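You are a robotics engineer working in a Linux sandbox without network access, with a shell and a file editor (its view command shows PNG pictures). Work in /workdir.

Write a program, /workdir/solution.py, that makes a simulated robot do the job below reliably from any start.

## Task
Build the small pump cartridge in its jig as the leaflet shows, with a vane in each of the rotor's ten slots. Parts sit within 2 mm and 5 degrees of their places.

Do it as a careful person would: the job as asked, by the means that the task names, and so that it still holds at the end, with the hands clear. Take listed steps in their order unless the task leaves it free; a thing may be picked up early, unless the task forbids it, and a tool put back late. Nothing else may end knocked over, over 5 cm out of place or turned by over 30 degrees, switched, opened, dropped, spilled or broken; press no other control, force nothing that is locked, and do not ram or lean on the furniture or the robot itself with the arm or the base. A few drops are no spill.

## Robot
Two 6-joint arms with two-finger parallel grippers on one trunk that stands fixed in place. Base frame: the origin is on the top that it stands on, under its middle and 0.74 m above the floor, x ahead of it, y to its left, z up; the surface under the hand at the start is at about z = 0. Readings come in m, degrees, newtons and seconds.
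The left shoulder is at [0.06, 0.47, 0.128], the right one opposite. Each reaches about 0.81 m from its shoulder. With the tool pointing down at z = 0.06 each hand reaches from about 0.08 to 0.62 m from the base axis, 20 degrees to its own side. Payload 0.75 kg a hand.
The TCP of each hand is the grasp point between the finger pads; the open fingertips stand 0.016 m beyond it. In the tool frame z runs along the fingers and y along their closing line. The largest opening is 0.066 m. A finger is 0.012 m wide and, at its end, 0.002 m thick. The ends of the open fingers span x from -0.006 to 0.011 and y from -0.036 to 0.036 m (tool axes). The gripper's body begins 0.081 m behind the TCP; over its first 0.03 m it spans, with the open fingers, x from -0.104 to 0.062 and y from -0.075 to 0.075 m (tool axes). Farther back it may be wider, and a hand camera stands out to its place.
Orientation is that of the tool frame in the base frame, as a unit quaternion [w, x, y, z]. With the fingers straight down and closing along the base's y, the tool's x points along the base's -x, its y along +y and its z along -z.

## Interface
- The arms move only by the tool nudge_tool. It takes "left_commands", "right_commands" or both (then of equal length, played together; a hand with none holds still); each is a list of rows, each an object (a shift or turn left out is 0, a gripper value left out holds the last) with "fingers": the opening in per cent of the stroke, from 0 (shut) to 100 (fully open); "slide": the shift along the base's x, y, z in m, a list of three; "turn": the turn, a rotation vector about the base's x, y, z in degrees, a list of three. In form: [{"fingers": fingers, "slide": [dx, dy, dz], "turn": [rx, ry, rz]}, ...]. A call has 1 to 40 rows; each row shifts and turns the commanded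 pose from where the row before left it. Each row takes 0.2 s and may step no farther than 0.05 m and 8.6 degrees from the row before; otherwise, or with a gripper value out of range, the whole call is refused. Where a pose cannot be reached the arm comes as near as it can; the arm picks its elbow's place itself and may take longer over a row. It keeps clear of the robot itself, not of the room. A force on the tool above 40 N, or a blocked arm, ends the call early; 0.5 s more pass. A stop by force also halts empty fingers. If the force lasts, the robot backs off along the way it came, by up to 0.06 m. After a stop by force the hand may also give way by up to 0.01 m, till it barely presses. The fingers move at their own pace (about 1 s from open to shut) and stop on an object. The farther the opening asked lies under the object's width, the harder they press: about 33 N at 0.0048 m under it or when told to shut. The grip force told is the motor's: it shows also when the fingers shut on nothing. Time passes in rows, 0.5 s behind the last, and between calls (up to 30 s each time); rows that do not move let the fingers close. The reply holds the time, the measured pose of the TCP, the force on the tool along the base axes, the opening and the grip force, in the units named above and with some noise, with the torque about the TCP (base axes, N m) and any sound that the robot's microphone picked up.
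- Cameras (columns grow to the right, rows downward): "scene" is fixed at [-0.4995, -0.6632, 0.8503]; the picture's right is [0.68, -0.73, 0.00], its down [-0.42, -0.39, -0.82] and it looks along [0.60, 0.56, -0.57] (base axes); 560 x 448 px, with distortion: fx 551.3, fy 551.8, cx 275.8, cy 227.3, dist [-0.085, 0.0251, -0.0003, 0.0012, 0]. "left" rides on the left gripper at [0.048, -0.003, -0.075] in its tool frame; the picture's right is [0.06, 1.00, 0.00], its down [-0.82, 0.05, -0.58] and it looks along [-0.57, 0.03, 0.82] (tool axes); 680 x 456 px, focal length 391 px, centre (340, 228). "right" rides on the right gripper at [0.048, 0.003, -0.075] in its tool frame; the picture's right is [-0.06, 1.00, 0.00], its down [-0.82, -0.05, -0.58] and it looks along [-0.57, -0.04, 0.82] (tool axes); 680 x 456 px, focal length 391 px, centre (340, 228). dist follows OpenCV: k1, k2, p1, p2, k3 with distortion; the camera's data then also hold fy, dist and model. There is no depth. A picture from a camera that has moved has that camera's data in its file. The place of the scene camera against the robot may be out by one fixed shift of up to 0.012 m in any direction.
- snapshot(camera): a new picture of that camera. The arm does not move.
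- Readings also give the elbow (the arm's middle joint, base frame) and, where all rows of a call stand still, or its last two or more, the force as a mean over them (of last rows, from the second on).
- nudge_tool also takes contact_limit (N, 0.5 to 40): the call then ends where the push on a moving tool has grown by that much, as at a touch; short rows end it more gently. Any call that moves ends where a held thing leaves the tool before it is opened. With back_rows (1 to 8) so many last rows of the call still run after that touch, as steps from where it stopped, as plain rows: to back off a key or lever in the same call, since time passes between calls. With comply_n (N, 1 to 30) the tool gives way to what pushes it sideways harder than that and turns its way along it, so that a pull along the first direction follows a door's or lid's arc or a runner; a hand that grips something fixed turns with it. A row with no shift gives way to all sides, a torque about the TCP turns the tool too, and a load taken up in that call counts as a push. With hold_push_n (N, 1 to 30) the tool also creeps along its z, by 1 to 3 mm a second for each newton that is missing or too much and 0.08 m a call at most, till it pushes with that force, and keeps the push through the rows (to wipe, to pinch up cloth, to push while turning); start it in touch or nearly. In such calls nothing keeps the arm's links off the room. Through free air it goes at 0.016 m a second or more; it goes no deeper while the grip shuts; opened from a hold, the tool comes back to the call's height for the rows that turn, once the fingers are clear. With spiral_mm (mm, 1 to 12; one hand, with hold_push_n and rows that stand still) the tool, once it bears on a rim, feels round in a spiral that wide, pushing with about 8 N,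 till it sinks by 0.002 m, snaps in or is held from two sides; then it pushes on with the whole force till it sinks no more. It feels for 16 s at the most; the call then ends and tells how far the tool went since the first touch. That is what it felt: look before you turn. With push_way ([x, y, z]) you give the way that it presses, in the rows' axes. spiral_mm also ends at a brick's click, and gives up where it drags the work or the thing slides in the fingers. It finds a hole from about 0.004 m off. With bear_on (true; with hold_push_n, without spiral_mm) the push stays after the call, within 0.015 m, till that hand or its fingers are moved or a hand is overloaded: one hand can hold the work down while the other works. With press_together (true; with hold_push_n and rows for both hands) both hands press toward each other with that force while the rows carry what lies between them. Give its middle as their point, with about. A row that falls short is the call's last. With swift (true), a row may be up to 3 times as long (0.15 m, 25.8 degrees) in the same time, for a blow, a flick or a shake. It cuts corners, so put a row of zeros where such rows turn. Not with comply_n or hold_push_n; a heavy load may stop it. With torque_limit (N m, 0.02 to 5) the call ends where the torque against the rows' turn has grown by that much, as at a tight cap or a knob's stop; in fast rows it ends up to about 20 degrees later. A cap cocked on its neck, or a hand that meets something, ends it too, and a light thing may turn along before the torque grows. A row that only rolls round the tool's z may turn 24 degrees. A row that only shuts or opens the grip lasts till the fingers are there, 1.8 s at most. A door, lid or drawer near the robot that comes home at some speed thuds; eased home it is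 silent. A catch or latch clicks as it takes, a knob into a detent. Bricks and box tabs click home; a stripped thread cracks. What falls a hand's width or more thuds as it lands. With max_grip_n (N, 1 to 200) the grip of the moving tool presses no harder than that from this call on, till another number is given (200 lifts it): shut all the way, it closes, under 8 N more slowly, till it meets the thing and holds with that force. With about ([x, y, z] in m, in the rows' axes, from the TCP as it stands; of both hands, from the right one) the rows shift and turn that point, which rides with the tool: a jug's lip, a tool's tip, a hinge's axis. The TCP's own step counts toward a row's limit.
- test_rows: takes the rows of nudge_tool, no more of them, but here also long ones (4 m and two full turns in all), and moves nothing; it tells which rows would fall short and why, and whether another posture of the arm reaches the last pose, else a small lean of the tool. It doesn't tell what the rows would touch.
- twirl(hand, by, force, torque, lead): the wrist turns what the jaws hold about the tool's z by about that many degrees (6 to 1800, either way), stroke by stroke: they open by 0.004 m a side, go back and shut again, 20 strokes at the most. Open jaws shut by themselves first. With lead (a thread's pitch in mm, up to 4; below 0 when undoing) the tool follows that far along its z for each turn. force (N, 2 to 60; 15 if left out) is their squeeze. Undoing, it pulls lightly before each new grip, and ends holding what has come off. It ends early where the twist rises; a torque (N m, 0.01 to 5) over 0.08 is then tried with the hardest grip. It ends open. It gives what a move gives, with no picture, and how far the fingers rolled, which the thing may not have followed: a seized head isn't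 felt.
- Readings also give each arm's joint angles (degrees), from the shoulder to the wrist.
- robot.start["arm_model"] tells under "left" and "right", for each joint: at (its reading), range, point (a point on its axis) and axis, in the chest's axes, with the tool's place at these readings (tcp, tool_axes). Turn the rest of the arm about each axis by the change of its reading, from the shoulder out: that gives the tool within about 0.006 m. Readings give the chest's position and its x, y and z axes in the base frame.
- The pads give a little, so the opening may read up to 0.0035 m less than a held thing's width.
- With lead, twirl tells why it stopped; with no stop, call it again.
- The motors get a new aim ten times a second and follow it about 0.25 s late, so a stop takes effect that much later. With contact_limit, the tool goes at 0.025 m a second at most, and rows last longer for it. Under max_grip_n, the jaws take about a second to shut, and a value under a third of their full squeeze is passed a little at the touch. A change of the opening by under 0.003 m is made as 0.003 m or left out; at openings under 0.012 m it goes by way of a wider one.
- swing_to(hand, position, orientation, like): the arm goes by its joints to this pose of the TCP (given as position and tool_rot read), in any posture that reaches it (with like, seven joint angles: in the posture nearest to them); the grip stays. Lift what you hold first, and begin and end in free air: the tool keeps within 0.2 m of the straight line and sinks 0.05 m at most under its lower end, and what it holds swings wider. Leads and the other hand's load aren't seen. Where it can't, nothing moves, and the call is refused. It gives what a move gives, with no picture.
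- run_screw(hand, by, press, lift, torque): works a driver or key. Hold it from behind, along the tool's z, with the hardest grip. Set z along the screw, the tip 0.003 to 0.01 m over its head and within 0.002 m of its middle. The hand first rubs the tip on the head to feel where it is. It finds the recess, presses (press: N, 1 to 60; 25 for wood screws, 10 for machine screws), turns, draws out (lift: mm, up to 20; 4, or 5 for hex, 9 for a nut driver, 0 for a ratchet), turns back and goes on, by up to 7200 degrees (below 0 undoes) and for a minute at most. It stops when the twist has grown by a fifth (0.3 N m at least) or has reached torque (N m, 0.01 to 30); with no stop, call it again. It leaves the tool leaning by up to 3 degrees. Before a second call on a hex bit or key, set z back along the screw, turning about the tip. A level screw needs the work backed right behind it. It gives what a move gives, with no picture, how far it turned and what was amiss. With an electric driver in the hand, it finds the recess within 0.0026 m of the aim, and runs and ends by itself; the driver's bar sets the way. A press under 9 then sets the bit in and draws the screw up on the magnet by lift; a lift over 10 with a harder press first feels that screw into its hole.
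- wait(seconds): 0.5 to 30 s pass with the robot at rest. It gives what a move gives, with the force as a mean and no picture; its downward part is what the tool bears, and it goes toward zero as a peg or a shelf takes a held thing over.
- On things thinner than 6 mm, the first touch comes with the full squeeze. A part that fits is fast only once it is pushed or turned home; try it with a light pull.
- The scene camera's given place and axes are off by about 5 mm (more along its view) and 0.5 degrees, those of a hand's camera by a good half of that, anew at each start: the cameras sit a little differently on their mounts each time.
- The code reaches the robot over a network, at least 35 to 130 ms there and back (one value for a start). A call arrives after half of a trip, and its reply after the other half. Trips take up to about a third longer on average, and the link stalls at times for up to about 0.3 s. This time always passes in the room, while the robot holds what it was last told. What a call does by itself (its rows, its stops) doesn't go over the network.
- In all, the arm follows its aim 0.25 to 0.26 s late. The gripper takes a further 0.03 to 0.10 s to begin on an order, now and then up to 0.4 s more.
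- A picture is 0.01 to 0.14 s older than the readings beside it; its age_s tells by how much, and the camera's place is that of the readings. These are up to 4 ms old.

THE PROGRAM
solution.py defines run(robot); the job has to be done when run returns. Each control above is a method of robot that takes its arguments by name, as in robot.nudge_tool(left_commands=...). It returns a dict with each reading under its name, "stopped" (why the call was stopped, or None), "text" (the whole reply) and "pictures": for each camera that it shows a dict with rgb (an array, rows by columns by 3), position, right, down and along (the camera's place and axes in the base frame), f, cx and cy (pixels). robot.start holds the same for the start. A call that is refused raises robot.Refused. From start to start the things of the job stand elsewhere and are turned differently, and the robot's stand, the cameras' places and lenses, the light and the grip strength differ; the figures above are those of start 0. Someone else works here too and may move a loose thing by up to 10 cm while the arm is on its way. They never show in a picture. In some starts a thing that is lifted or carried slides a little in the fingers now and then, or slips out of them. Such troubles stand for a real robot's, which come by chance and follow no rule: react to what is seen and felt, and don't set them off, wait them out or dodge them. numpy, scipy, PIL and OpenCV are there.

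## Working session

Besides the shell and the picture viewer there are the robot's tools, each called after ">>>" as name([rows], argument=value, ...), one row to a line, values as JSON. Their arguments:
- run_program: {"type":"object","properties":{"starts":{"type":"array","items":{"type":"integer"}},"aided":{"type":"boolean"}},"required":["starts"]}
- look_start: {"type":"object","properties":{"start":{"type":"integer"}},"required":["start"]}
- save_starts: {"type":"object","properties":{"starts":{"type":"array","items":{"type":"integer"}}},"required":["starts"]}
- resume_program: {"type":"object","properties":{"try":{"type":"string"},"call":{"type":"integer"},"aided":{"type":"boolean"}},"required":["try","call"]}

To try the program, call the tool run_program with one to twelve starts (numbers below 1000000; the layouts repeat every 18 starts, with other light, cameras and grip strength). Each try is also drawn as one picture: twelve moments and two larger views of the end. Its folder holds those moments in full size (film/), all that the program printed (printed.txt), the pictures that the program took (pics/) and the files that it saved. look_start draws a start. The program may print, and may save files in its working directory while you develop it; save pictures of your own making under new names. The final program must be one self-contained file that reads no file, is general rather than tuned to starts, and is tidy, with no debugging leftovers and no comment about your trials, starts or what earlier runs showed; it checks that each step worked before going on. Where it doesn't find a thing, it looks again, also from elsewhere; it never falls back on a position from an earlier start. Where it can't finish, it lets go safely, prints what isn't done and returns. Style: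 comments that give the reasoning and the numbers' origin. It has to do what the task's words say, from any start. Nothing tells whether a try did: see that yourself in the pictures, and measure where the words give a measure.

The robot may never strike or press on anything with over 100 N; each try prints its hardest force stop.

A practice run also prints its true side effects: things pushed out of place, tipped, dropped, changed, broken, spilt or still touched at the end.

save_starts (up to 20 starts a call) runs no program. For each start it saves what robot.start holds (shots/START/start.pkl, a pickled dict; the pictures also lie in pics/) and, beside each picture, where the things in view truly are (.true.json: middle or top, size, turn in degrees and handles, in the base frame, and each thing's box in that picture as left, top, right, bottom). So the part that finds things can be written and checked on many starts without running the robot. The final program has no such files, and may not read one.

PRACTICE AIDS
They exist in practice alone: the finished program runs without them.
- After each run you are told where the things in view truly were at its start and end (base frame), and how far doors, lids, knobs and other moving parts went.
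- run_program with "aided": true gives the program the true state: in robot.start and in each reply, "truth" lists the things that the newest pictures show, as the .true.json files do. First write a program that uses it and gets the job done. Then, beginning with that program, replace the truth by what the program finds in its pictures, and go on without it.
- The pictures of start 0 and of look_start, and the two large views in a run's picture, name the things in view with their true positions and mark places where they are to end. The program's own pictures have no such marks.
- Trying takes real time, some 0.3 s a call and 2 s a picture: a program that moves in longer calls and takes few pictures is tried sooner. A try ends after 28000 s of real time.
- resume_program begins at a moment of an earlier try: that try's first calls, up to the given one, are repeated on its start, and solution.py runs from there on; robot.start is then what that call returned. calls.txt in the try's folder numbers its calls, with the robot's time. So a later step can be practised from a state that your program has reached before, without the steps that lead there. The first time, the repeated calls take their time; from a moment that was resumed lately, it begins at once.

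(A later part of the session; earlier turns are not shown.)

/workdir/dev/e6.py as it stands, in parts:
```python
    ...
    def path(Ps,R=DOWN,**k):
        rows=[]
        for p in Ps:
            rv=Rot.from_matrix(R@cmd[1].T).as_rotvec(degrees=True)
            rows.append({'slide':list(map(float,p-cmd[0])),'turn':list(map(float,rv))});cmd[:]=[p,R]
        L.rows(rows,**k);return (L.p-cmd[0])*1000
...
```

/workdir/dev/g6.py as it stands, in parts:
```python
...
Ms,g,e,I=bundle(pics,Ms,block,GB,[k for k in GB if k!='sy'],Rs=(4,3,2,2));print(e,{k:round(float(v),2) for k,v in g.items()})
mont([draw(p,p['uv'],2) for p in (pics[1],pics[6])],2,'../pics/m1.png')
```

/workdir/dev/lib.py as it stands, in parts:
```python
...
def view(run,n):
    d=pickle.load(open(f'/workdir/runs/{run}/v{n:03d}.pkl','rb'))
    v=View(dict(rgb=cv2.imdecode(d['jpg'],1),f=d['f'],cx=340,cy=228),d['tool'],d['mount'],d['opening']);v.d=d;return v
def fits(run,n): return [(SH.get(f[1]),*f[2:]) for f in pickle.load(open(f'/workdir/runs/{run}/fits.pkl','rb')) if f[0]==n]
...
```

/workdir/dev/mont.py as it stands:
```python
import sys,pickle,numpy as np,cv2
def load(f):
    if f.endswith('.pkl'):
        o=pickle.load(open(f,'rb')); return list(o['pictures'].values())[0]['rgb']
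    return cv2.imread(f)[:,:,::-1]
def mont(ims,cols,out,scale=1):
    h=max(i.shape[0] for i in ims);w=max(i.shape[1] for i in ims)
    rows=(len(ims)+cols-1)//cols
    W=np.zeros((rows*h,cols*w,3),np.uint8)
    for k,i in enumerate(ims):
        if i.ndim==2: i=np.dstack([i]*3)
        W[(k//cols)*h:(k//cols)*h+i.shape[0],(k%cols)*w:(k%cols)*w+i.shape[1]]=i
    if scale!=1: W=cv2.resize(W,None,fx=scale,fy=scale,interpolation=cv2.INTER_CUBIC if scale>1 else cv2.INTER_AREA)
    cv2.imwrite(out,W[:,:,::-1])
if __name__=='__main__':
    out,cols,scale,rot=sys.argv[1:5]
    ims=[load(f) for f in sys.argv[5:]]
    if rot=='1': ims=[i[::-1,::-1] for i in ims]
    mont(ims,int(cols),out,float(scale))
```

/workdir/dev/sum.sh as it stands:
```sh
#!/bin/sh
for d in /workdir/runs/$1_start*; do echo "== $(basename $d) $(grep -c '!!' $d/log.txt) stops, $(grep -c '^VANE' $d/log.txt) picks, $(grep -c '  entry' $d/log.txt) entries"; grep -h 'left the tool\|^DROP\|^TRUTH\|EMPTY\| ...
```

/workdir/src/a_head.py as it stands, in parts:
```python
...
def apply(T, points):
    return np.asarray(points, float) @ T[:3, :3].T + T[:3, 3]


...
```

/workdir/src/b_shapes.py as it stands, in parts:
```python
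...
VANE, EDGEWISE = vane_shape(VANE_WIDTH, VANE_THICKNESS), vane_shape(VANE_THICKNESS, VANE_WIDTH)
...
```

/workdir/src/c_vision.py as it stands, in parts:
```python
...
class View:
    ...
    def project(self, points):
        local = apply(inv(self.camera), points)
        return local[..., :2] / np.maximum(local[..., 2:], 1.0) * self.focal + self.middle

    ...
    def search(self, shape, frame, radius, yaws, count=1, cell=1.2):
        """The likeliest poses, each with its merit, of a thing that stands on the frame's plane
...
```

```bash
cd /workdir && sh dev/sum.sh 042
```

```text
== 042_start132 0 stops, 10 picks, 13 entries
 1 EMPTY 10
 1 STATION right (-90, 1, array([26.11, 23.82, 23.06, 22.3 , 21.51, 23.93, 23.25, 22.56, 21.89, 21.21]))
 1 EMPTY 0
 1 SQUARE -1.7
 1 The pump cartridge is built.
 1 DONE time 885.5 44.903159515
== 042_start133 0 stops, 10 picks, 14 entries
 1 EMPTY 10
 1 STATION right (-100, 1, array([23.61, 24.19, 24.83, 28.17, 42.65, 23.92, 24.49, 25.13, 28.29, 80.35]))
 1 EMPTY 1
 1 STATION right (-100, 1, array([24.15, 24.71, 25.34, 31.35, 38.63, 24.46, 25.02, 25.64, 33.43, 65.61]))
 1 EMPTY 0
 1 SQUARE -1.1
 1 The pump cartridge is built.
 1 DONE time 937.1 62.714062782
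== 042_start134 13 stops, 10 picks, 13 entries
 1 The rotor: it is no longer where it was.
 1 The ring: the fingers do not get down beside it.
 1 EMPTY 10
 1 STATION right (-90, 1, array([22.78, 22.1 , 21.42, 20.71, 19.98, 22.02, 21.43, 20.82, 20.18, 19.5 ]))
 1 EMPTY 0
 1 SQUARE 0.2
 1 The pump cartridge is built.
 1 DONE time 954.7 55.24801938
== 042_start135 5 stops, 10 picks, 15 entries
 1 EMPTY 10
 1 STATION right (-110, 1, array([47.17, 46.57, 46.05, 45.64, 50.69, 42.1 , 46.31, 49.47, 66.5 , 98.71]))
 1 EMPTY 1
 1 STATION right (-110, 1, array([28.3 , 28.15, 28.29, 30.68, 36.46, 29.42, 30.47, 33.81, 54.66, 94.37]))
 1 EMPTY 0
 1 SQUARE -0.6
 1 The pump cartridge is built.
 1 DONE time 1076.7 67.809437909
== 042_start136 0 stops, 10 picks, 13 entries
 1 EMPTY 10
 1 STATION right (-90, 1, array([19.34, 18.86, 18.38, 17.95, 17.69, 18.98, 18.51, 18.  , 17.58, 17.36]))
 1 EMPTY 0
 1 SQUARE 3.9
 1 SQUARE 1.6
 1 The pump cartridge is built.
 1 DONE time 1097.5 98.512670719
== 042_start137 0 stops, 10 picks, 15 entries
 1 EMPTY 10
 1 STATION left (120, 1, array([112.58,  38.29,  27.77,  24.79,  23.12, 125.53,  35.29,  25.45,  22.8 ,  21.92]))
 1 EMPTY 2
 1 STATION left (90, -1, array([70.94, 23.76, 18.7 , 18.08, 26.05, 79.84, 28.17, 21.19, 18.55, 21.12]))
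 1 EMPTY 0
 1 SQUARE 1.7
 1 The pump cartridge is built.
 1 DONE time 1054.1 63.550609735
== 042_start138 0 stops, 10 picks, 13 entries
 1 EMPTY 10
 1 STATION right (-100, 1, array([28.66, 28.07, 27.44, 26.77, 26.22, 28.3 , 27.73, 27.11, 26.45, 26.01]))
 1 EMPTY 0
 1 SQUARE 0.3
 1 The pump cartridge is built.
 1 DONE time 898.7 54.456591437
== 042_start139 0 stops, 10 picks, 14 entries
 1 EMPTY 10
 1 STATION right (-90, 1, array([21.68, 22.49, 23.05, 24.48, 25.26, 20.69, 20.95, 21.49, 22.04, 23.28]))
 1 EMPTY 0
 1 SQUARE -0.2
 1 The pump cartridge is built.
 1 DONE time 955.7 53.561383404
== 042_start140 0 stops, 10 picks, 15 entries
 1 EMPTY 10
 1 STATION right (-90, 1, array([37.98, 37.18, 36.33, 35.42, 34.57, 37.94, 37.12, 36.26, 35.33, 34.64]))
 1 EMPTY 0
 1 SQUARE -0.2
 1 The pump cartridge is built.
 1 DONE time 935.7 49.120320079
== 042_start141 0 stops, 10 picks, 13 entries
 1 EMPTY 10
 1 STATION right (-90, 1, array([19.85, 20.08, 20.22, 20.4 , 20.54, 27.12, 22.71, 19.5 , 19.81, 20.35]))
 1 EMPTY 0
 1 SQUARE 1.5
 1 The pump cartridge is built.
 1 DONE time 932.3 47.772220139
== 042_start142 1 stops, 10 picks, 13 entries
 1  !! t235.2 left stopped in row 6 (left hand): the held thing left the tool; the commanded pose is now the measured one {} (255.4 365.5 156.6)
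 1 The ring: it slipped out of the fingers.
 1 EMPTY 10
 1 STATION right (-90, 1, array([25.59, 25.15, 24.6 , 32.53, 39.61, 24.96, 24.56, 24.09, 23.62, 54.72]))
 1 EMPTY 0
 1 SQUARE -3.2
 1 SQUARE -2.2
 1 SQUARE -0.4
 1 The pump cartridge is built.
 1 DONE time 1162.3 66.038435204
== 042_start143 0 stops, 10 picks, 13 entries
 1 EMPTY 10
 1 STATION right (-90, -1, array([20.53, 22.67, 24.54, 24.84, 25.21, 18.69, 19.12, 21.27, 23.39, 26.21]))
 1 EMPTY 0
 1 SQUARE 1.4
 1 The pump cartridge is built.
 1 DONE time 939.7 51.374233261
```

View /workdir/runs/042_start142/film.png

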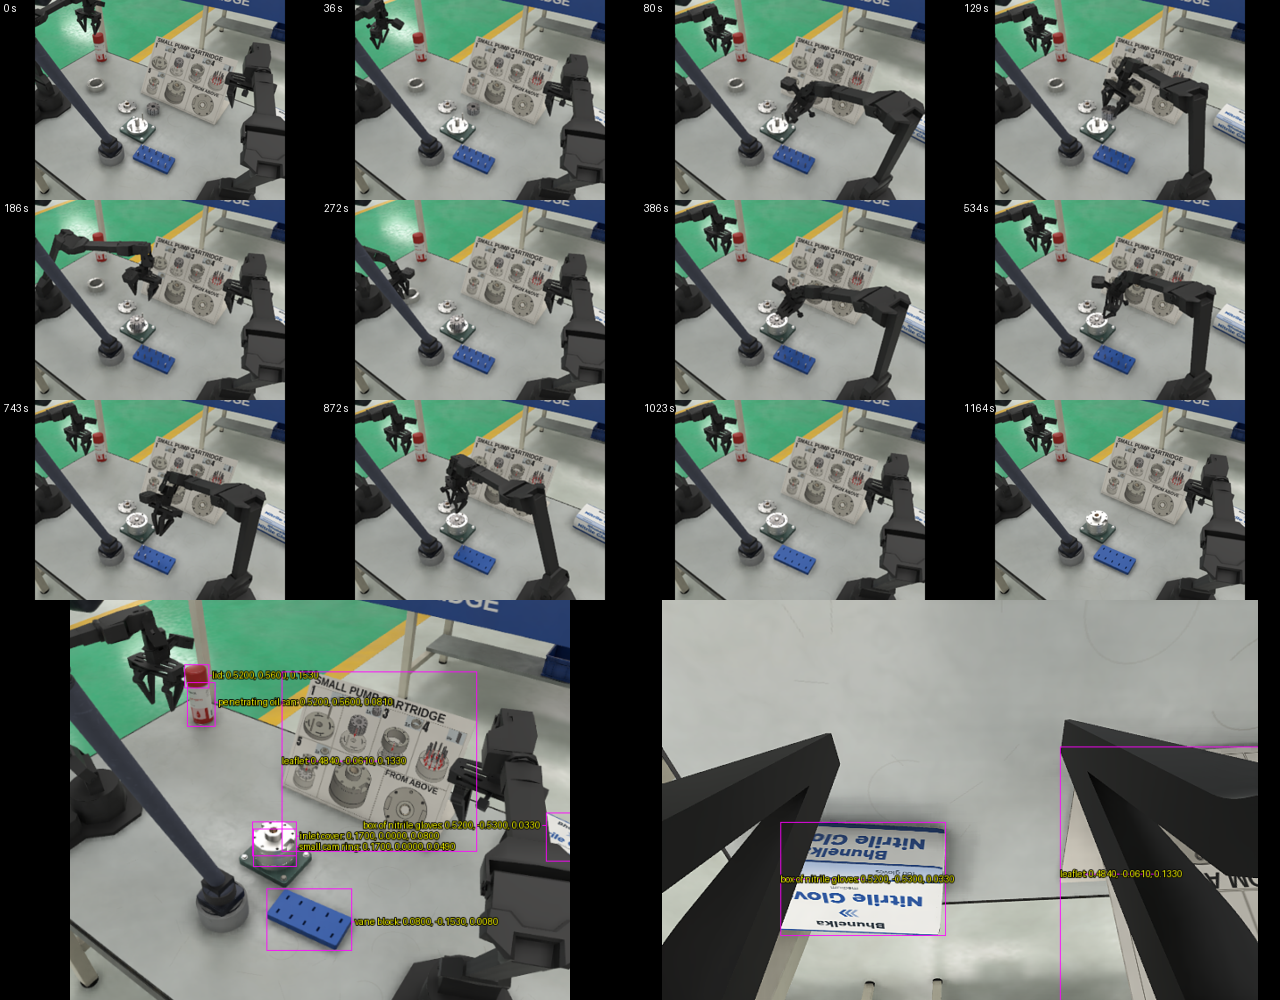

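```bash
cd /workdir && grep -n '!!\|^PLAN\|^The \|at grasp' runs/042_start134/log.txt | head -40 | cut -c1-260; echo; grep -n '!!\|^PLAN\|^The \|RELAY' runs/042_start135/log.txt | cut -c1-260; ls pics | head -100
```

```text
20:PLAN rotor 6.530499404418435 left 414.0 None lean 7.016709298534876e-15
22:The rotor: it is no longer where it was.
47:PLAN rotor 8.239471760634654 left 270.0 None lean 7.016709298534876e-15
49:at grasp [-0.02 -0.61  0.01 -0.03 -0.09 -0.16]
76:PLAN ring 13.549052077864921 left 0 None lean 7.016709298534876e-15
77: !! t190.1 left row 15 (row 15: the arm would meet the robot's body; short by 0.008 m and 0.0 degrees) {} (145.2 373.8 106.4)
78: !! t190.9 left row 1 (row 1: the arm would meet the robot's body; short by 0.008 m and 0.0 degrees) {} (145.2 373.7 103.4)
79: !! t191.7 left row 1 (row 1: the arm would meet the robot's body; short by 0.004 m and 1.0 degrees) {} (145.2 373.8 103.2)
81: !! t193.3 left row 1 (row 1: the arm would meet the robot's body; short by 0.004 m and 1.0 degrees) {} (145.1 373.9 102.9)
82: !! t194.1 left row 1 (row 1: the arm would meet the robot's body; short by 0.004 m and 1.0 degrees) {} (144.9 374.0 102.8)
83: !! t194.8 left row 1 (row 1: the arm would meet the robot's body; short by 0.004 m and 1.0 degrees) {} (144.8 374.0 102.7)
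84: !! t195.6 left row 1 (row 1: the arm would meet the robot's body; short by 0.005 m and 1.0 degrees) {} (144.8 374.1 102.6)
85: !! t196.3 left row 1 (row 1: the arm would meet the robot's body; short by 0.004 m and 1.0 degrees) {} (144.8 374.1 102.5)
86: !! t197.1 left row 1 (row 1: the arm would meet the robot's body; short by 0.004 m and 1.0 degrees) {} (144.7 374.2 102.4)
87: !! t197.9 left row 1 (row 1: the arm would meet the robot's body; short by 0.005 m and 1.0 degrees) {} (144.7 374.2 102.3)
88: !! t198.6 left row 1 (row 1: the arm would meet the robot's body; short by 0.004 m and 1.0 degrees) {} (144.6 374.3 102.4)
89: !! t199.4 left row 1 (row 1: the arm would meet the robot's body; short by 0.004 m and 1.0 degrees) {} (144.6 374.3 102.4)
90: !! t200.2 left row 1 (row 1: the arm would meet the robot's body; short by 0.004 m and 1.0 degrees) {} (144.6 374.3 102.3)
91:at grasp [-0.15  2.73 66.56 -0.17  0.46 -0.43]
92:The ring: the fingers do not get down beside it.
97:PLAN ring 14.470223982222386 left 180 None lean 7.016709298534876e-15
99:at grasp [-0.21 -0.18  1.4   0.11  0.15  0.11]
211:at grasp [ 0.83  0.43 -2.42 -0.23 -0.24 -0.35]
233:at grasp [ 0.16 -0.61 -1.7  -0.31  0.23 -0.09]
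255:at grasp [-0.11 -0.29  0.4  -0.35  0.02 -0.75]
277:at grasp [-0.01  0.4  -0.56 -0.11  0.07 -0.24]
299:at grasp [ 0.22 -0.44 -0.04 -0.15 -0.1  -0.08]
322:at grasp [-0.66 -0.54 -0.23  0.    0.09 -0.02]
344:at grasp [ 0.43 -0.33 -0.39 -0.05 -0.14 -0.62]
366:at grasp [-0.44  0.17  0.14  0.1  -0.07  0.1 ]
389:at grasp [ 0.45  0.14 -0.55 -0.12  0.23 -0.28]
412:at grasp [-0.11  0.08 -0.18  0.1   0.02 -0.11]
460:PLAN cover 41.86897414955995 left 180 None lean 18.000000000000007
462:at grasp [-1.35  0.39  0.2   0.21  0.27 -0.12]
511:The pump cartridge is built.

20:PLAN rotor 31.108216259943614 left 198.0 None lean 7.016709298534876e-15
49:PLAN ring 10.173643745974445 left 0 None lean 7.016709298534876e-15
186: !! t364.2 right row 20 (row 20: joint 5 at its end (1 is at the shoulder); short by 0.005 m and 3.0 degrees) {} (268.7 -64.0 168.6)
209: !! t425.0 right row 22 (row 22: joint 5 at its end (1 is at the shoulder); short by 0.004 m and 2.0 degrees) {} (279.5 -101.3 172.6)
278: !! t600.2 right row 23 (row 23: joint 5 at its end (1 is at the shoulder); short by 0.003 m and 2.0 degrees) {} (308.2 -90.4 165.7)
301: !! t661.3 right row 19 (row 19: joint 5 at its end (1 is at the shoulder); short by 0.004 m and 2.0 degrees) {} (296.4 -44.0 165.3)
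325: !! t721.0 right row 20 (row 20: joint 5 at its end (1 is at the shoulder); short by 0.005 m and 4.0 degrees) {} (243.4 -11.7 173.6)
372:RELAY right 9 59.792671531903935 -15 180 5 180
508:PLAN cover 15.68411096430233 left 0 None lean 18.000000000000007
573:The pump cartridge is built.
m1.png
m2.png
scenes0.png
scenes1.png
```

```bash
cd /workdir && ls; ls dev | head -120; find . -iname '*leaf*' | head; ls runs | head -20; ls runs/001*/pics | head -50
```

```text
dev
old
pics
runs
shots
solution.py
src
start0
base.py
build.sh
cover.pkl
crop.py
e.py
e1.py
e2.py
e3.py
e4.py
e5.py
e6.py
e7.py
ed.py
finger.pkl
g1.py
g2.py
g3.py
g4.py
g5.py
g6.py
geo.py
harness.py
i1.py
i2.py
i3.py
i4.py
id.pkl
layouts.py
lib.py
mont.py
plate.pkl
plot.py
ring.pkl
rotor.pkl
s1.py
s2.py
s3.py
show.py
stat.py
sum.sh
t1.py
t10.py
t11.py
t12.py
t13.py
t14.py
t15.py
t16.py
t17.py
t18.py
t19.py
t2.py
t20.py
t21.py
t22.py
t23.py
t24.py
t25.py
t26.py
t3.py
t4.py
t5.py
t6.py
t7.py
t8.py
t9.py
u1.py
u2.py
u3.py
u4.py
vs.py
x1.py
x10.py
x11.py
x12.py
x2.py
x3.py
x4.py
x5.py
x6.py
x7.py
x8.py
x9.py
002_start0
003_start0
004_start0
004_start17
005_start0
005_start5
006_start0
007_start0
008_start0
009_start0
009_start10
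009_start13
009_start16
009_start4
009_start5
010_start11
011_start14
012_start14
013_start0
013_start6ls: cannot access 'runs/001*/pics': No such file or directory
```

```bash
cd /workdir; ls runs/002_start0 runs/002_start0/pics | head -80
```

```text
runs/002_start0:
a0.pkl
b0.pkl
b1.pkl
b2.pkl
b3.pkl
b4.pkl
b5.pkl
b6.pkl
c0.pkl
c1.pkl
c2.pkl
c3.pkl
calls.txt
d0.pkl
d1.pkl
d2.pkl
d3.pkl
film
film.png
pics
printed.txt
solution.py

runs/002_start0/pics:
000_left.json
000_left.png
000_right.json
000_right.png
000_scene.json
000_scene.png
003_left.json
003_left.png
005_left.json
005_left.png
008_left.json
008_left.png
010_left.json
010_left.png
012_left.json
012_left.png
014_left.json
014_left.png
017_left.json
017_left.png
019_left.json
019_left.png
023_left.json
023_left.png
025_left.json
025_left.png
028_left.json
028_left.png
031_left.json
031_left.png
034_left.json
034_left.png
036_left.json
036_left.png
040_left.json
040_left.png
042_left.json
042_left.png
```

```bash
cd /workdir && python3 - <<'E'
import glob,cv2,numpy as np
fs=sorted(glob.glob('runs/002_start0/pics/*_left.png'))+sorted(glob.glob('runs/002_start0/pics/*_right.png'))
ims=[]
for f in fs:
    im=cv2.resize(cv2.imread(f),(272,182));cv2.putText(im,f[-13:-4],(4,16),0,0.5,(0,0,255),1);ims.append(im)
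while len(ims)%5: ims.append(ims[0]*0)
cv2.imwrite('pics/m1.png',np.vstack([np.hstack(ims[i:i+5]) for i in range(0,len(ims),5)]))
E
```

```text
(no output)
```

View /workdir/pics/m1.png

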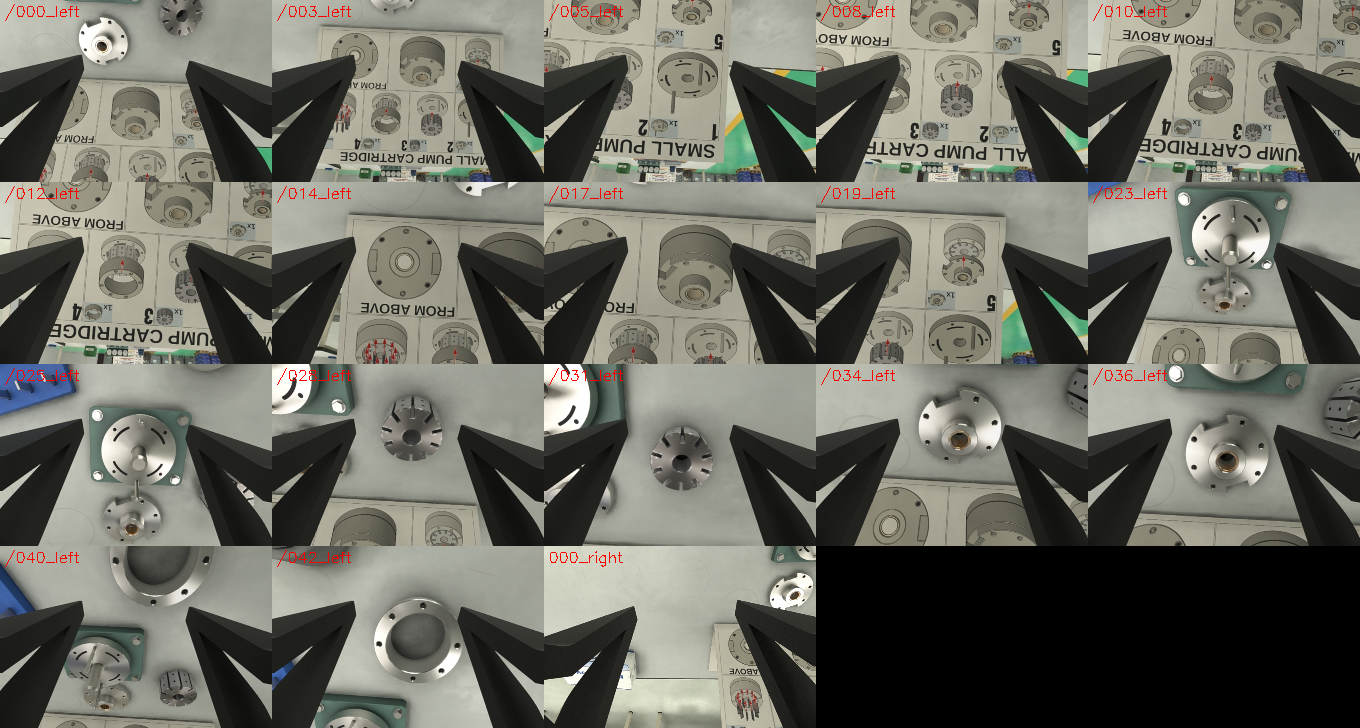

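```bash
cd /workdir && python3 - <<'E'
import glob,cv2,numpy as np
def L(n): return cv2.rotate(cv2.imread('runs/002_start0/pics/%03d_left.png'%n),cv2.ROTATE_180)
a=L(14);b=L(12)
c=cv2.imread('runs/042_start141/film.png')
cv2.imwrite('pics/m1.png',np.hstack([cv2.resize(a[0:400,200:520],None,fx=2,fy=2,interpolation=cv2.INTER_CUBIC),cv2.resize(b[0:400,240:560],None,fx=2,fy=2,interpolation=cv2.INTER_CUBIC)]))
E
grep -n 'VANE' -A6 runs/042_start141/log.txt | head -24 | cut -c1-200
```

```text
160:VANE Move(cost=np.float64(19.637891142505676), number=7, side=0, lean=-22, slot=np.float64(288.0), facing=180, turn=np.float64(36.218596964114454)) 270
161- v39 find block (357.6 -134.6 1.6 y18.5 t0.4) sc 0.85 n116
162- v39 fit vane (375.4 -128.7 5.4 y18.0 t0.3) sc 0.62 n94
163- v39 fit vane (376.7 -128.3 5.6 y18.7 t4.3) sc 0.21 n81
164- v39 fit vane (375.7 -128.8 5.4 y16.2 t4.0) sc 0.23 n81
165-at grasp [-0.08 -0.17 -0.9  -0.3   0.11 -0.03]
166- v40 fit vane (276.9 14.9 80.9 y89.1 t0.7) sc 0.63 n81
--
184:VANE Move(cost=np.float64(17.988846037306146), number=4, side=180, lean=-22, slot=np.float64(252.0), facing=180, turn=np.float64(37.77118335911672)) 268
185- v42 find block (359.0 -134.0 2.0 y18.5 t0.9) sc 0.88 n88
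186- v42 fit vane (322.2 -83.0 5.7 y-161.7 t0.8) sc 0.73 n94
187- v42 fit vane (321.3 -83.6 5.8 y-161.0 t4.4) sc 0.29 n81
188- v42 fit vane (321.2 -83.2 5.8 y-161.7 t4.3) sc 0.25 n81
189-at grasp [ 0.69  0.38 -1.13  0.1  -0.12 -0.07]
190- v43 fit vane (279.2 12.9 81.6 y87.2 t0.7) sc 0.54 n78
--
207:VANE Move(cost=np.float64(16.97650117661707), number=3, side=180, lean=-22, slot=np.float64(216.0), facing=180, turn=np.float64(35.4079020432963)) 271
208- v45 find block (358.7 -133.9 1.7 y18.4 t0.8) sc 0.83 n118
209- v45 fit vane (331.4 -111.4 5.5 y-161.6 t0.7) sc 0.68 n94
210- v45 fit vane (331.2 -111.7 5.6 y-160.6 t4.5) sc 0.19 n81
211- v45 fit vane (331.1 -111.2 5.6 y-163.2 t4.0) sc 0.20 n81
212-at grasp [-0.01 -0.51 -1.54 -0.08 -0.08  0.24]
213- v46 fit vane (277.9 14.2 82.6 y89.5 t0.8) sc 0.58 n81
--
```

View /workdir/pics/m1.png

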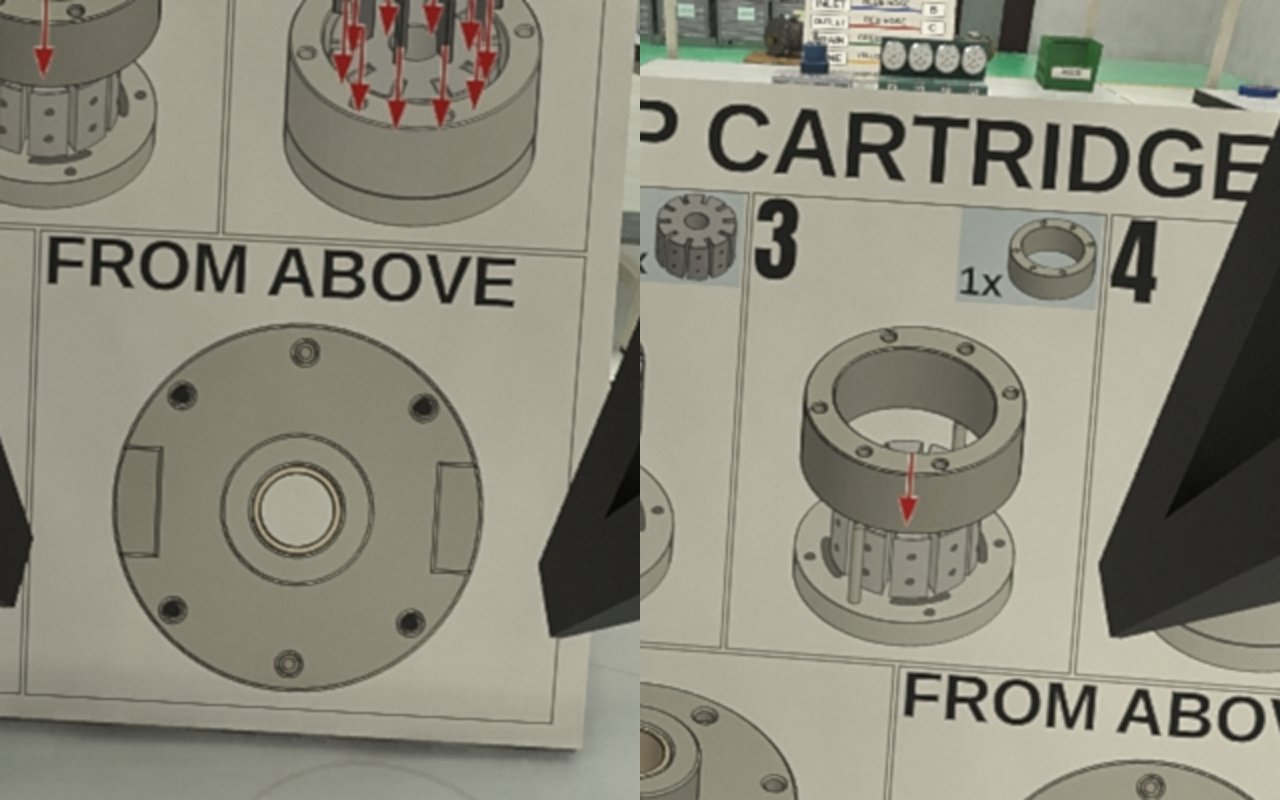

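```bash
cd /workdir && cat dev/show.py | head -40; python3 dev/show.py 2 3 240,120,440,300 042_start141:39r,40r,42r,45r
```

```text
"""show.py cols scale [box] run:n,n,n run:n ... (n with r suffix: raw)"""
from lib import *
cols=int(sys.argv[1]);sc=float(sys.argv[2]);ims=[];box=(0,0,680,456)
for a in sys.argv[3:]:
    if ':' not in a: box=tuple(map(int,a.split(',')));continue
    run,ns=a.split(':')
    for n in ns.split(','):
        raw=n.endswith('r');n=int(n.rstrip('r'));v=view(run,n);F=[] if raw else fits(run,n)
        im=overlay(v,[f[3] if len(f)>3 else f[:2] for f in F],sc,box);cv2.putText(im,str(n),(4,16),0,.55,(255,0,255),2);ims.append(im)
mont(ims,cols,'/workdir/pics/m1.png')
```

View /workdir/pics/m1.png

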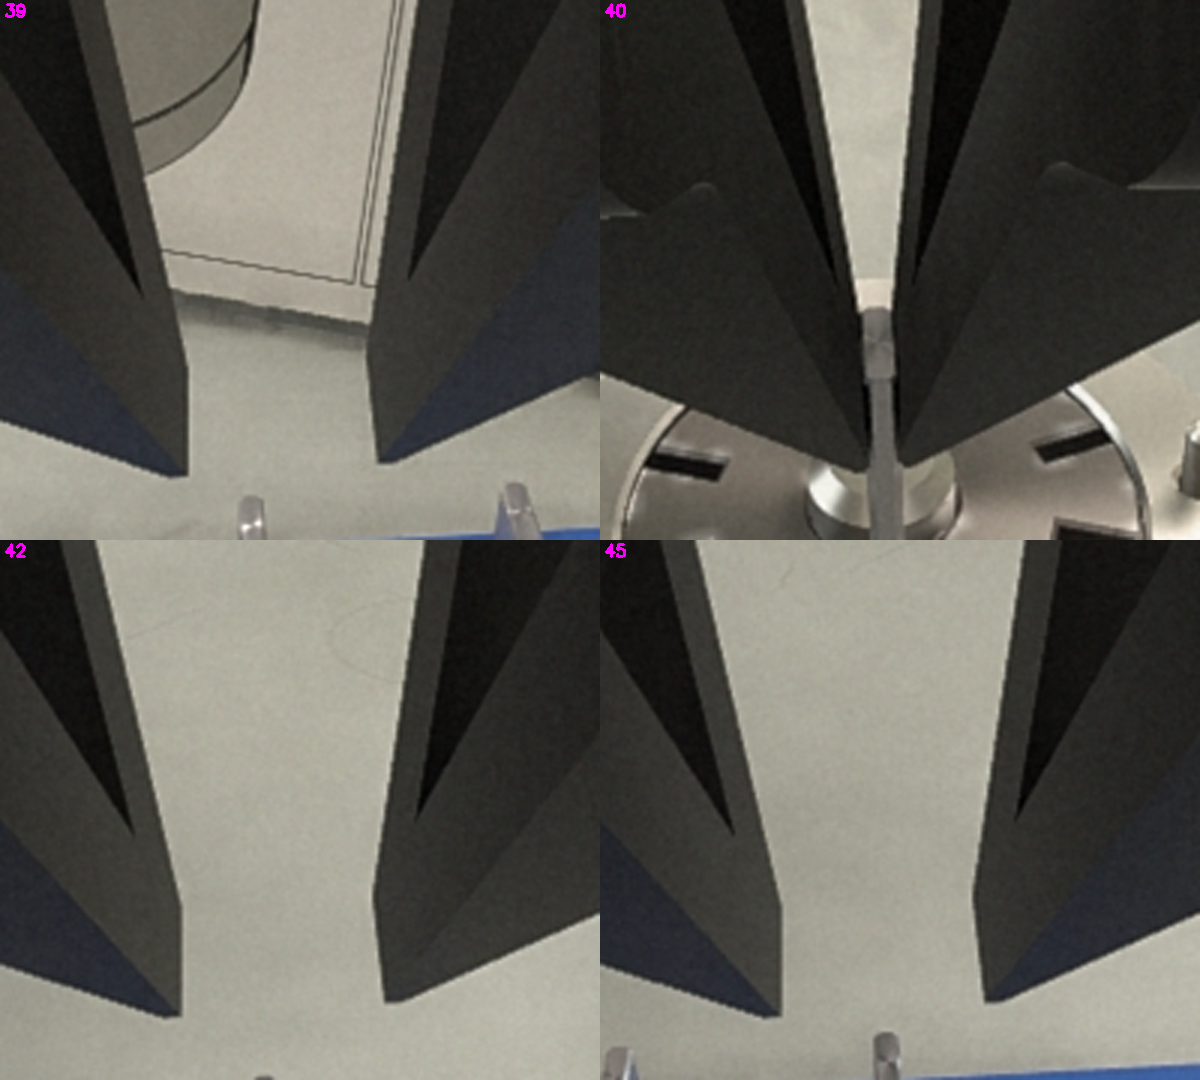

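```bash
cd /workdir && python3 - <<'E'
import sys;sys.path.insert(0,'dev')
import pickle,cv2,numpy as np,re
ims=[]
for run in ('042_start141','042_start132','042_start138'):
    L=open('runs/%s/log.txt'%run).read().split('\n')
    got={0:0,180:0}
    for i,l in enumerate(L):
        if l.startswith('VANE'):
            side=int(re.search('side=(\d+)',l).group(1))
            if got[side]>=2: continue
            got[side]+=1
            n=int(re.search(r'v(\d+)',L[i+6]).group(1))
            d=pickle.load(open('runs/%s/v%03d.pkl'%(run,n),'rb'));im=cv2.imdecode(d['jpg'],1)[:,:,::-1]
            c=cv2.resize(im[212:262,315:355],None,fx=8,fy=8,interpolation=cv2.INTER_CUBIC)
            c=np.clip(c.astype(float)*1.6,0,255).astype(np.uint8)
            cv2.putText(c,'%s s%d'%(run[-3:],side),(4,16),0,.6,(255,0,255),2);ims.append(c)
while len(ims)%4: ims.append(ims[0]*0)
cv2.imwrite('pics/m1.png',np.vstack([np.hstack(ims[i:i+4]) for i in range(0,len(ims),4)]))
E
```

```text
<stdin>:9: SyntaxWarning: invalid escape sequence '\d'
```

View /workdir/pics/m1.png

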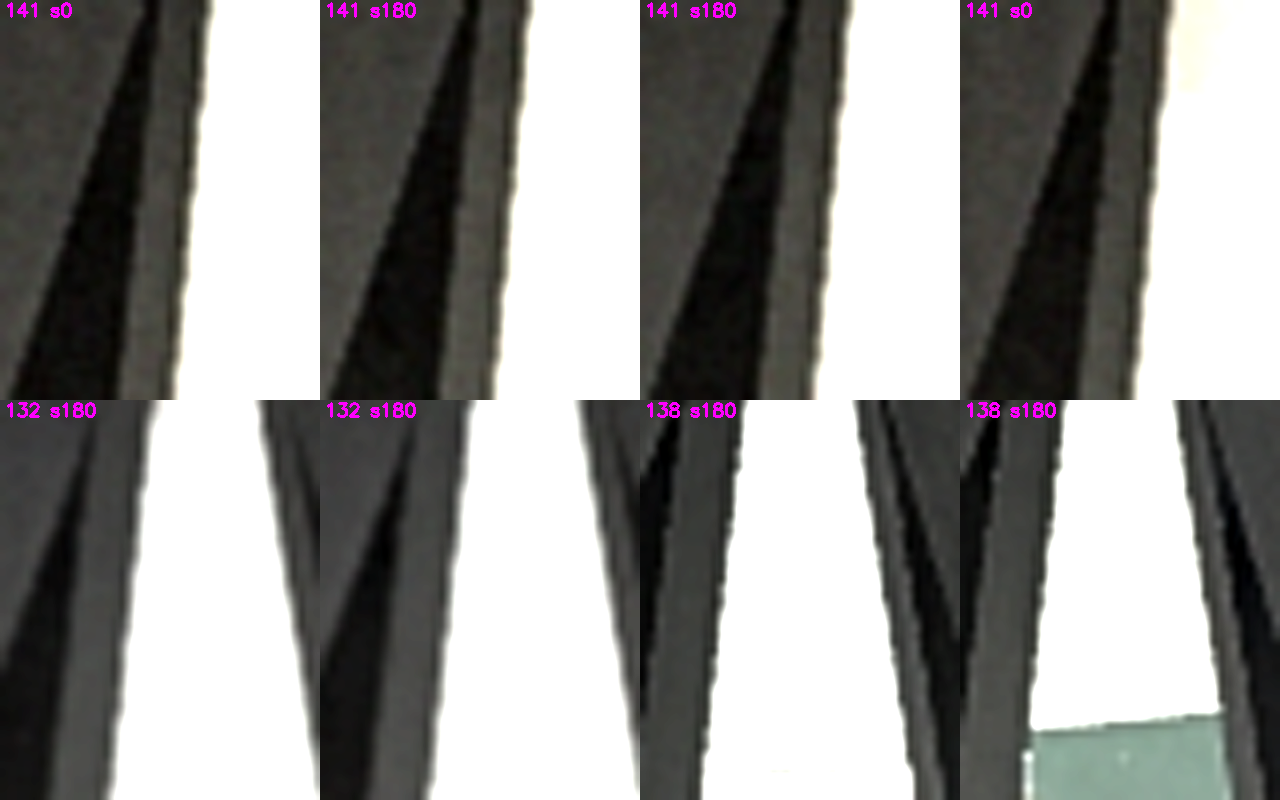

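```bash
cd /workdir && grep -n 'def overlay' -A14 dev/lib.py; python3 - <<'E'
import sys;sys.path.insert(0,'dev')
import pickle,cv2,numpy as np,re
ims=[]
for run in ('042_start141','042_start132','042_start138','042_start143','042_start139'):
    L=open('runs/%s/log.txt'%run).read().split('\n')
    got={0:0,180:0}
    for i,l in enumerate(L):
        if l.startswith('VANE'):
            side=int(re.search(r'side=(\d+)',l).group(1))
            if got[side]>=2: continue
            got[side]+=1
            n=int(re.search(r'v(\d+)',L[i+6]).group(1))
            d=pickle.load(open('runs/%s/v%03d.pkl'%(run,n),'rb'));im=cv2.imdecode(d['jpg'],1)[:,:,::-1]
            im=im[::-1,::-1]
            c=cv2.resize(im[212:262,315:355],None,fx=7,fy=7,interpolation=cv2.INTER_CUBIC)
            c=np.clip(c.astype(float)*1.3,0,255).astype(np.uint8)
            cv2.putText(c,'%s s%d'%(run[-3:],side),(4,16),0,.6,(255,0,255),2);ims.append(c)
while len(ims)%5: ims.append(ims[0]*0)
cv2.imwrite('pics/m1.png',np.vstack([np.hstack(ims[i:i+5]) for i in range(0,len(ims),5)]))
E
```

```text
12:def overlay(v,items,s=2,box=None,rot180=True):
13-    L=[it if isinstance(it,np.ndarray) else (v.outline(it[0],it[1],it[2] if len(it)>2 else ())[1]) for it in items]
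14-    uv=np.vstack(L+[np.zeros((0,2))])
15-    if box is None and len(uv): lo=np.maximum(uv.min(0)-12,0).astype(int);hi=np.minimum(uv.max(0)+12,[679,455]).astype(int)
16-    else: box=box or (0,0,680,456);lo,hi=np.array(box[:2]),np.array(box[2:])
17-    im=cv2.resize(v.rgb[lo[1]:hi[1],lo[0]:hi[0]].astype(np.uint8),None,fx=s,fy=s,interpolation=cv2.INTER_CUBIC).copy()
18-    for k,u_ in enumerate(L):
19-        for u in u_: cv2.circle(im,tuple(np.round(((u-lo+.5)*s-.5)*16).astype(int)),10 if s<3 else 14,[(255,0,0),(0,255,0),(255,255,0),(255,0,255),(0,255,255)][k%5],-1,cv2.LINE_AA,4)
20-    return im[::-1,::-1].copy() if rot180 else im
21-SH={s.name:s for s in(JIG,ROTOR,RING,COVER,BLOCK,VANE)}
22-def view(run,n):
23-    d=pickle.load(open(f'/workdir/runs/{run}/v{n:03d}.pkl','rb'))
24-    v=View(dict(rgb=cv2.imdecode(d['jpg'],1),f=d['f'],cx=340,cy=228),d['tool'],d['mount'],d['opening']);v.d=d;return v
25-def fits(run,n): return [(SH.get(f[1]),*f[2:]) for f in pickle.load(open(f'/workdir/runs/{run}/fits.pkl','rb')) if f[0]==n]
26-def PT(T): return '(%.1f %.1f %.1f)' % tuple(T[:3, 3])
```

View /workdir/pics/m1.png

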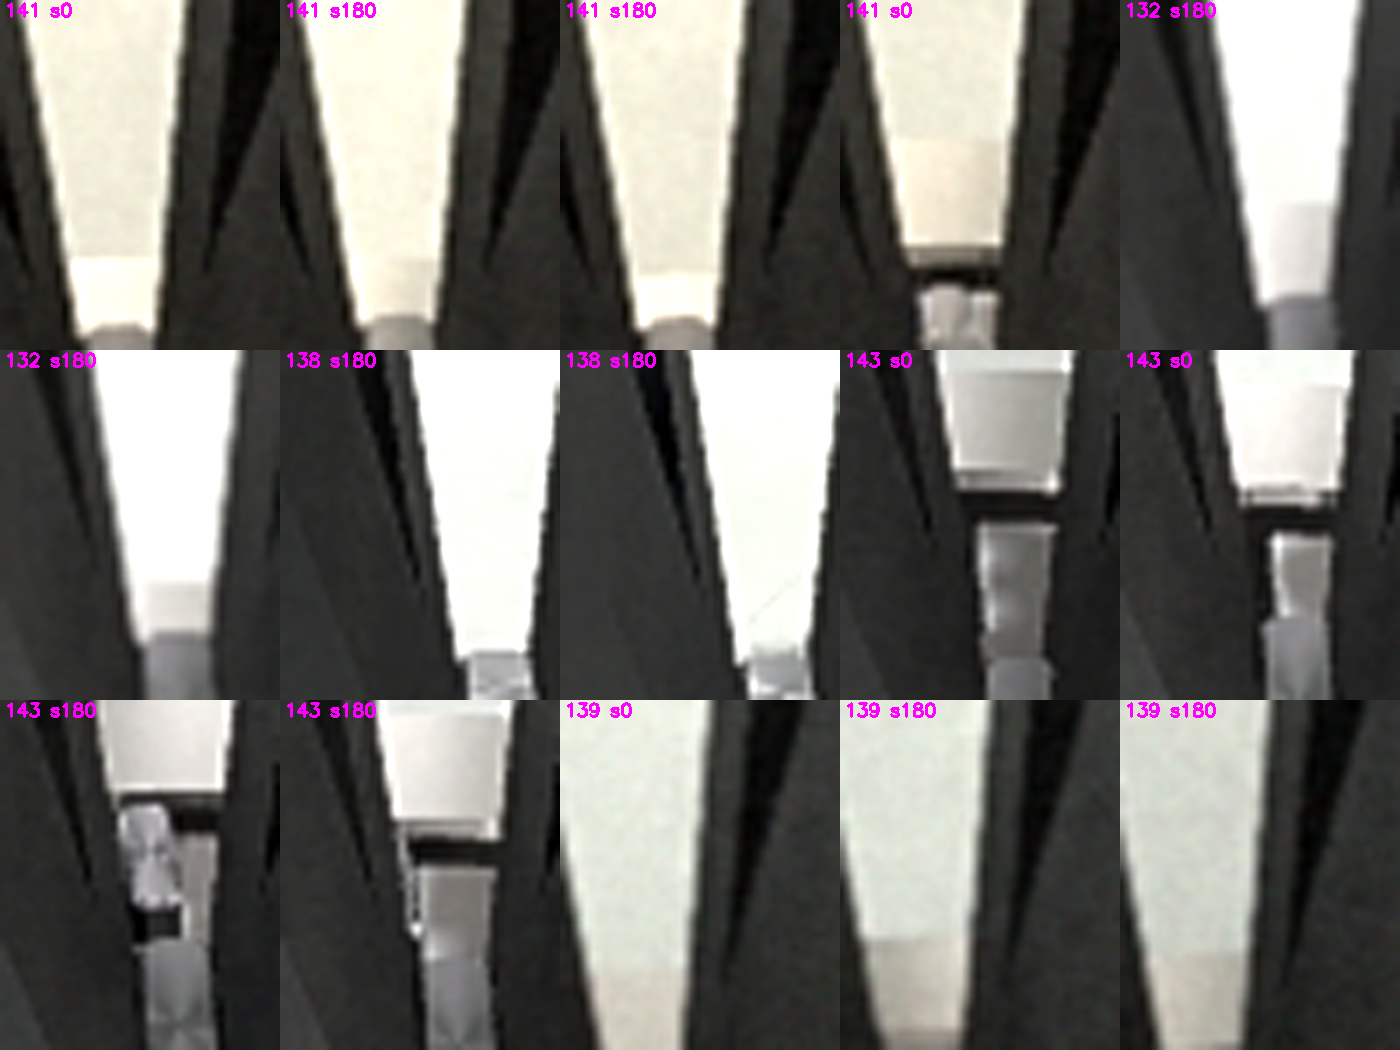

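```bash
cd /workdir/dev && python3 - <<'E'
from lib import *
import re
ims=[]
for run in ('042_start141','042_start138','042_start143','042_start139'):
    L=open('../runs/%s/log.txt'%run).read().split('\n')
    got={0:0,180:0}
    for i,l in enumerate(L):
        if l.startswith('VANE'):
            side=int(re.search(r'side=(\d+)',l).group(1))
            if got[side]>=2: continue
            got[side]+=1
            n=int(re.search(r'v(\d+)',L[i+6]).group(1))
            v=view(run,n);f=[f for f in fits(run,n) if f[0] is VANE][0]
            u=np.round(v.project(apply(f[1],[0,0,34.]))).astype(int)
            c=cv2.resize(v.rgb[u[1]-25:u[1]+20,u[0]-16:u[0]+16].astype(np.uint8)[::-1,::-1,::-1],None,fx=8,fy=8,interpolation=cv2.INTER_CUBIC)
            c=np.clip(c.astype(float)*1.3,0,255).astype(np.uint8)
            cv2.putText(c,'%s s%d'%(run[-3:],side),(4,16),0,.6,(255,0,255),2);ims.append(c)
while len(ims)%5: ims.append(ims[0]*0)
cv2.imwrite('../pics/m1.png',np.vstack([np.hstack(ims[i:i+5]) for i in range(0,len(ims),5)]))
E
```

```text
(no output)
```

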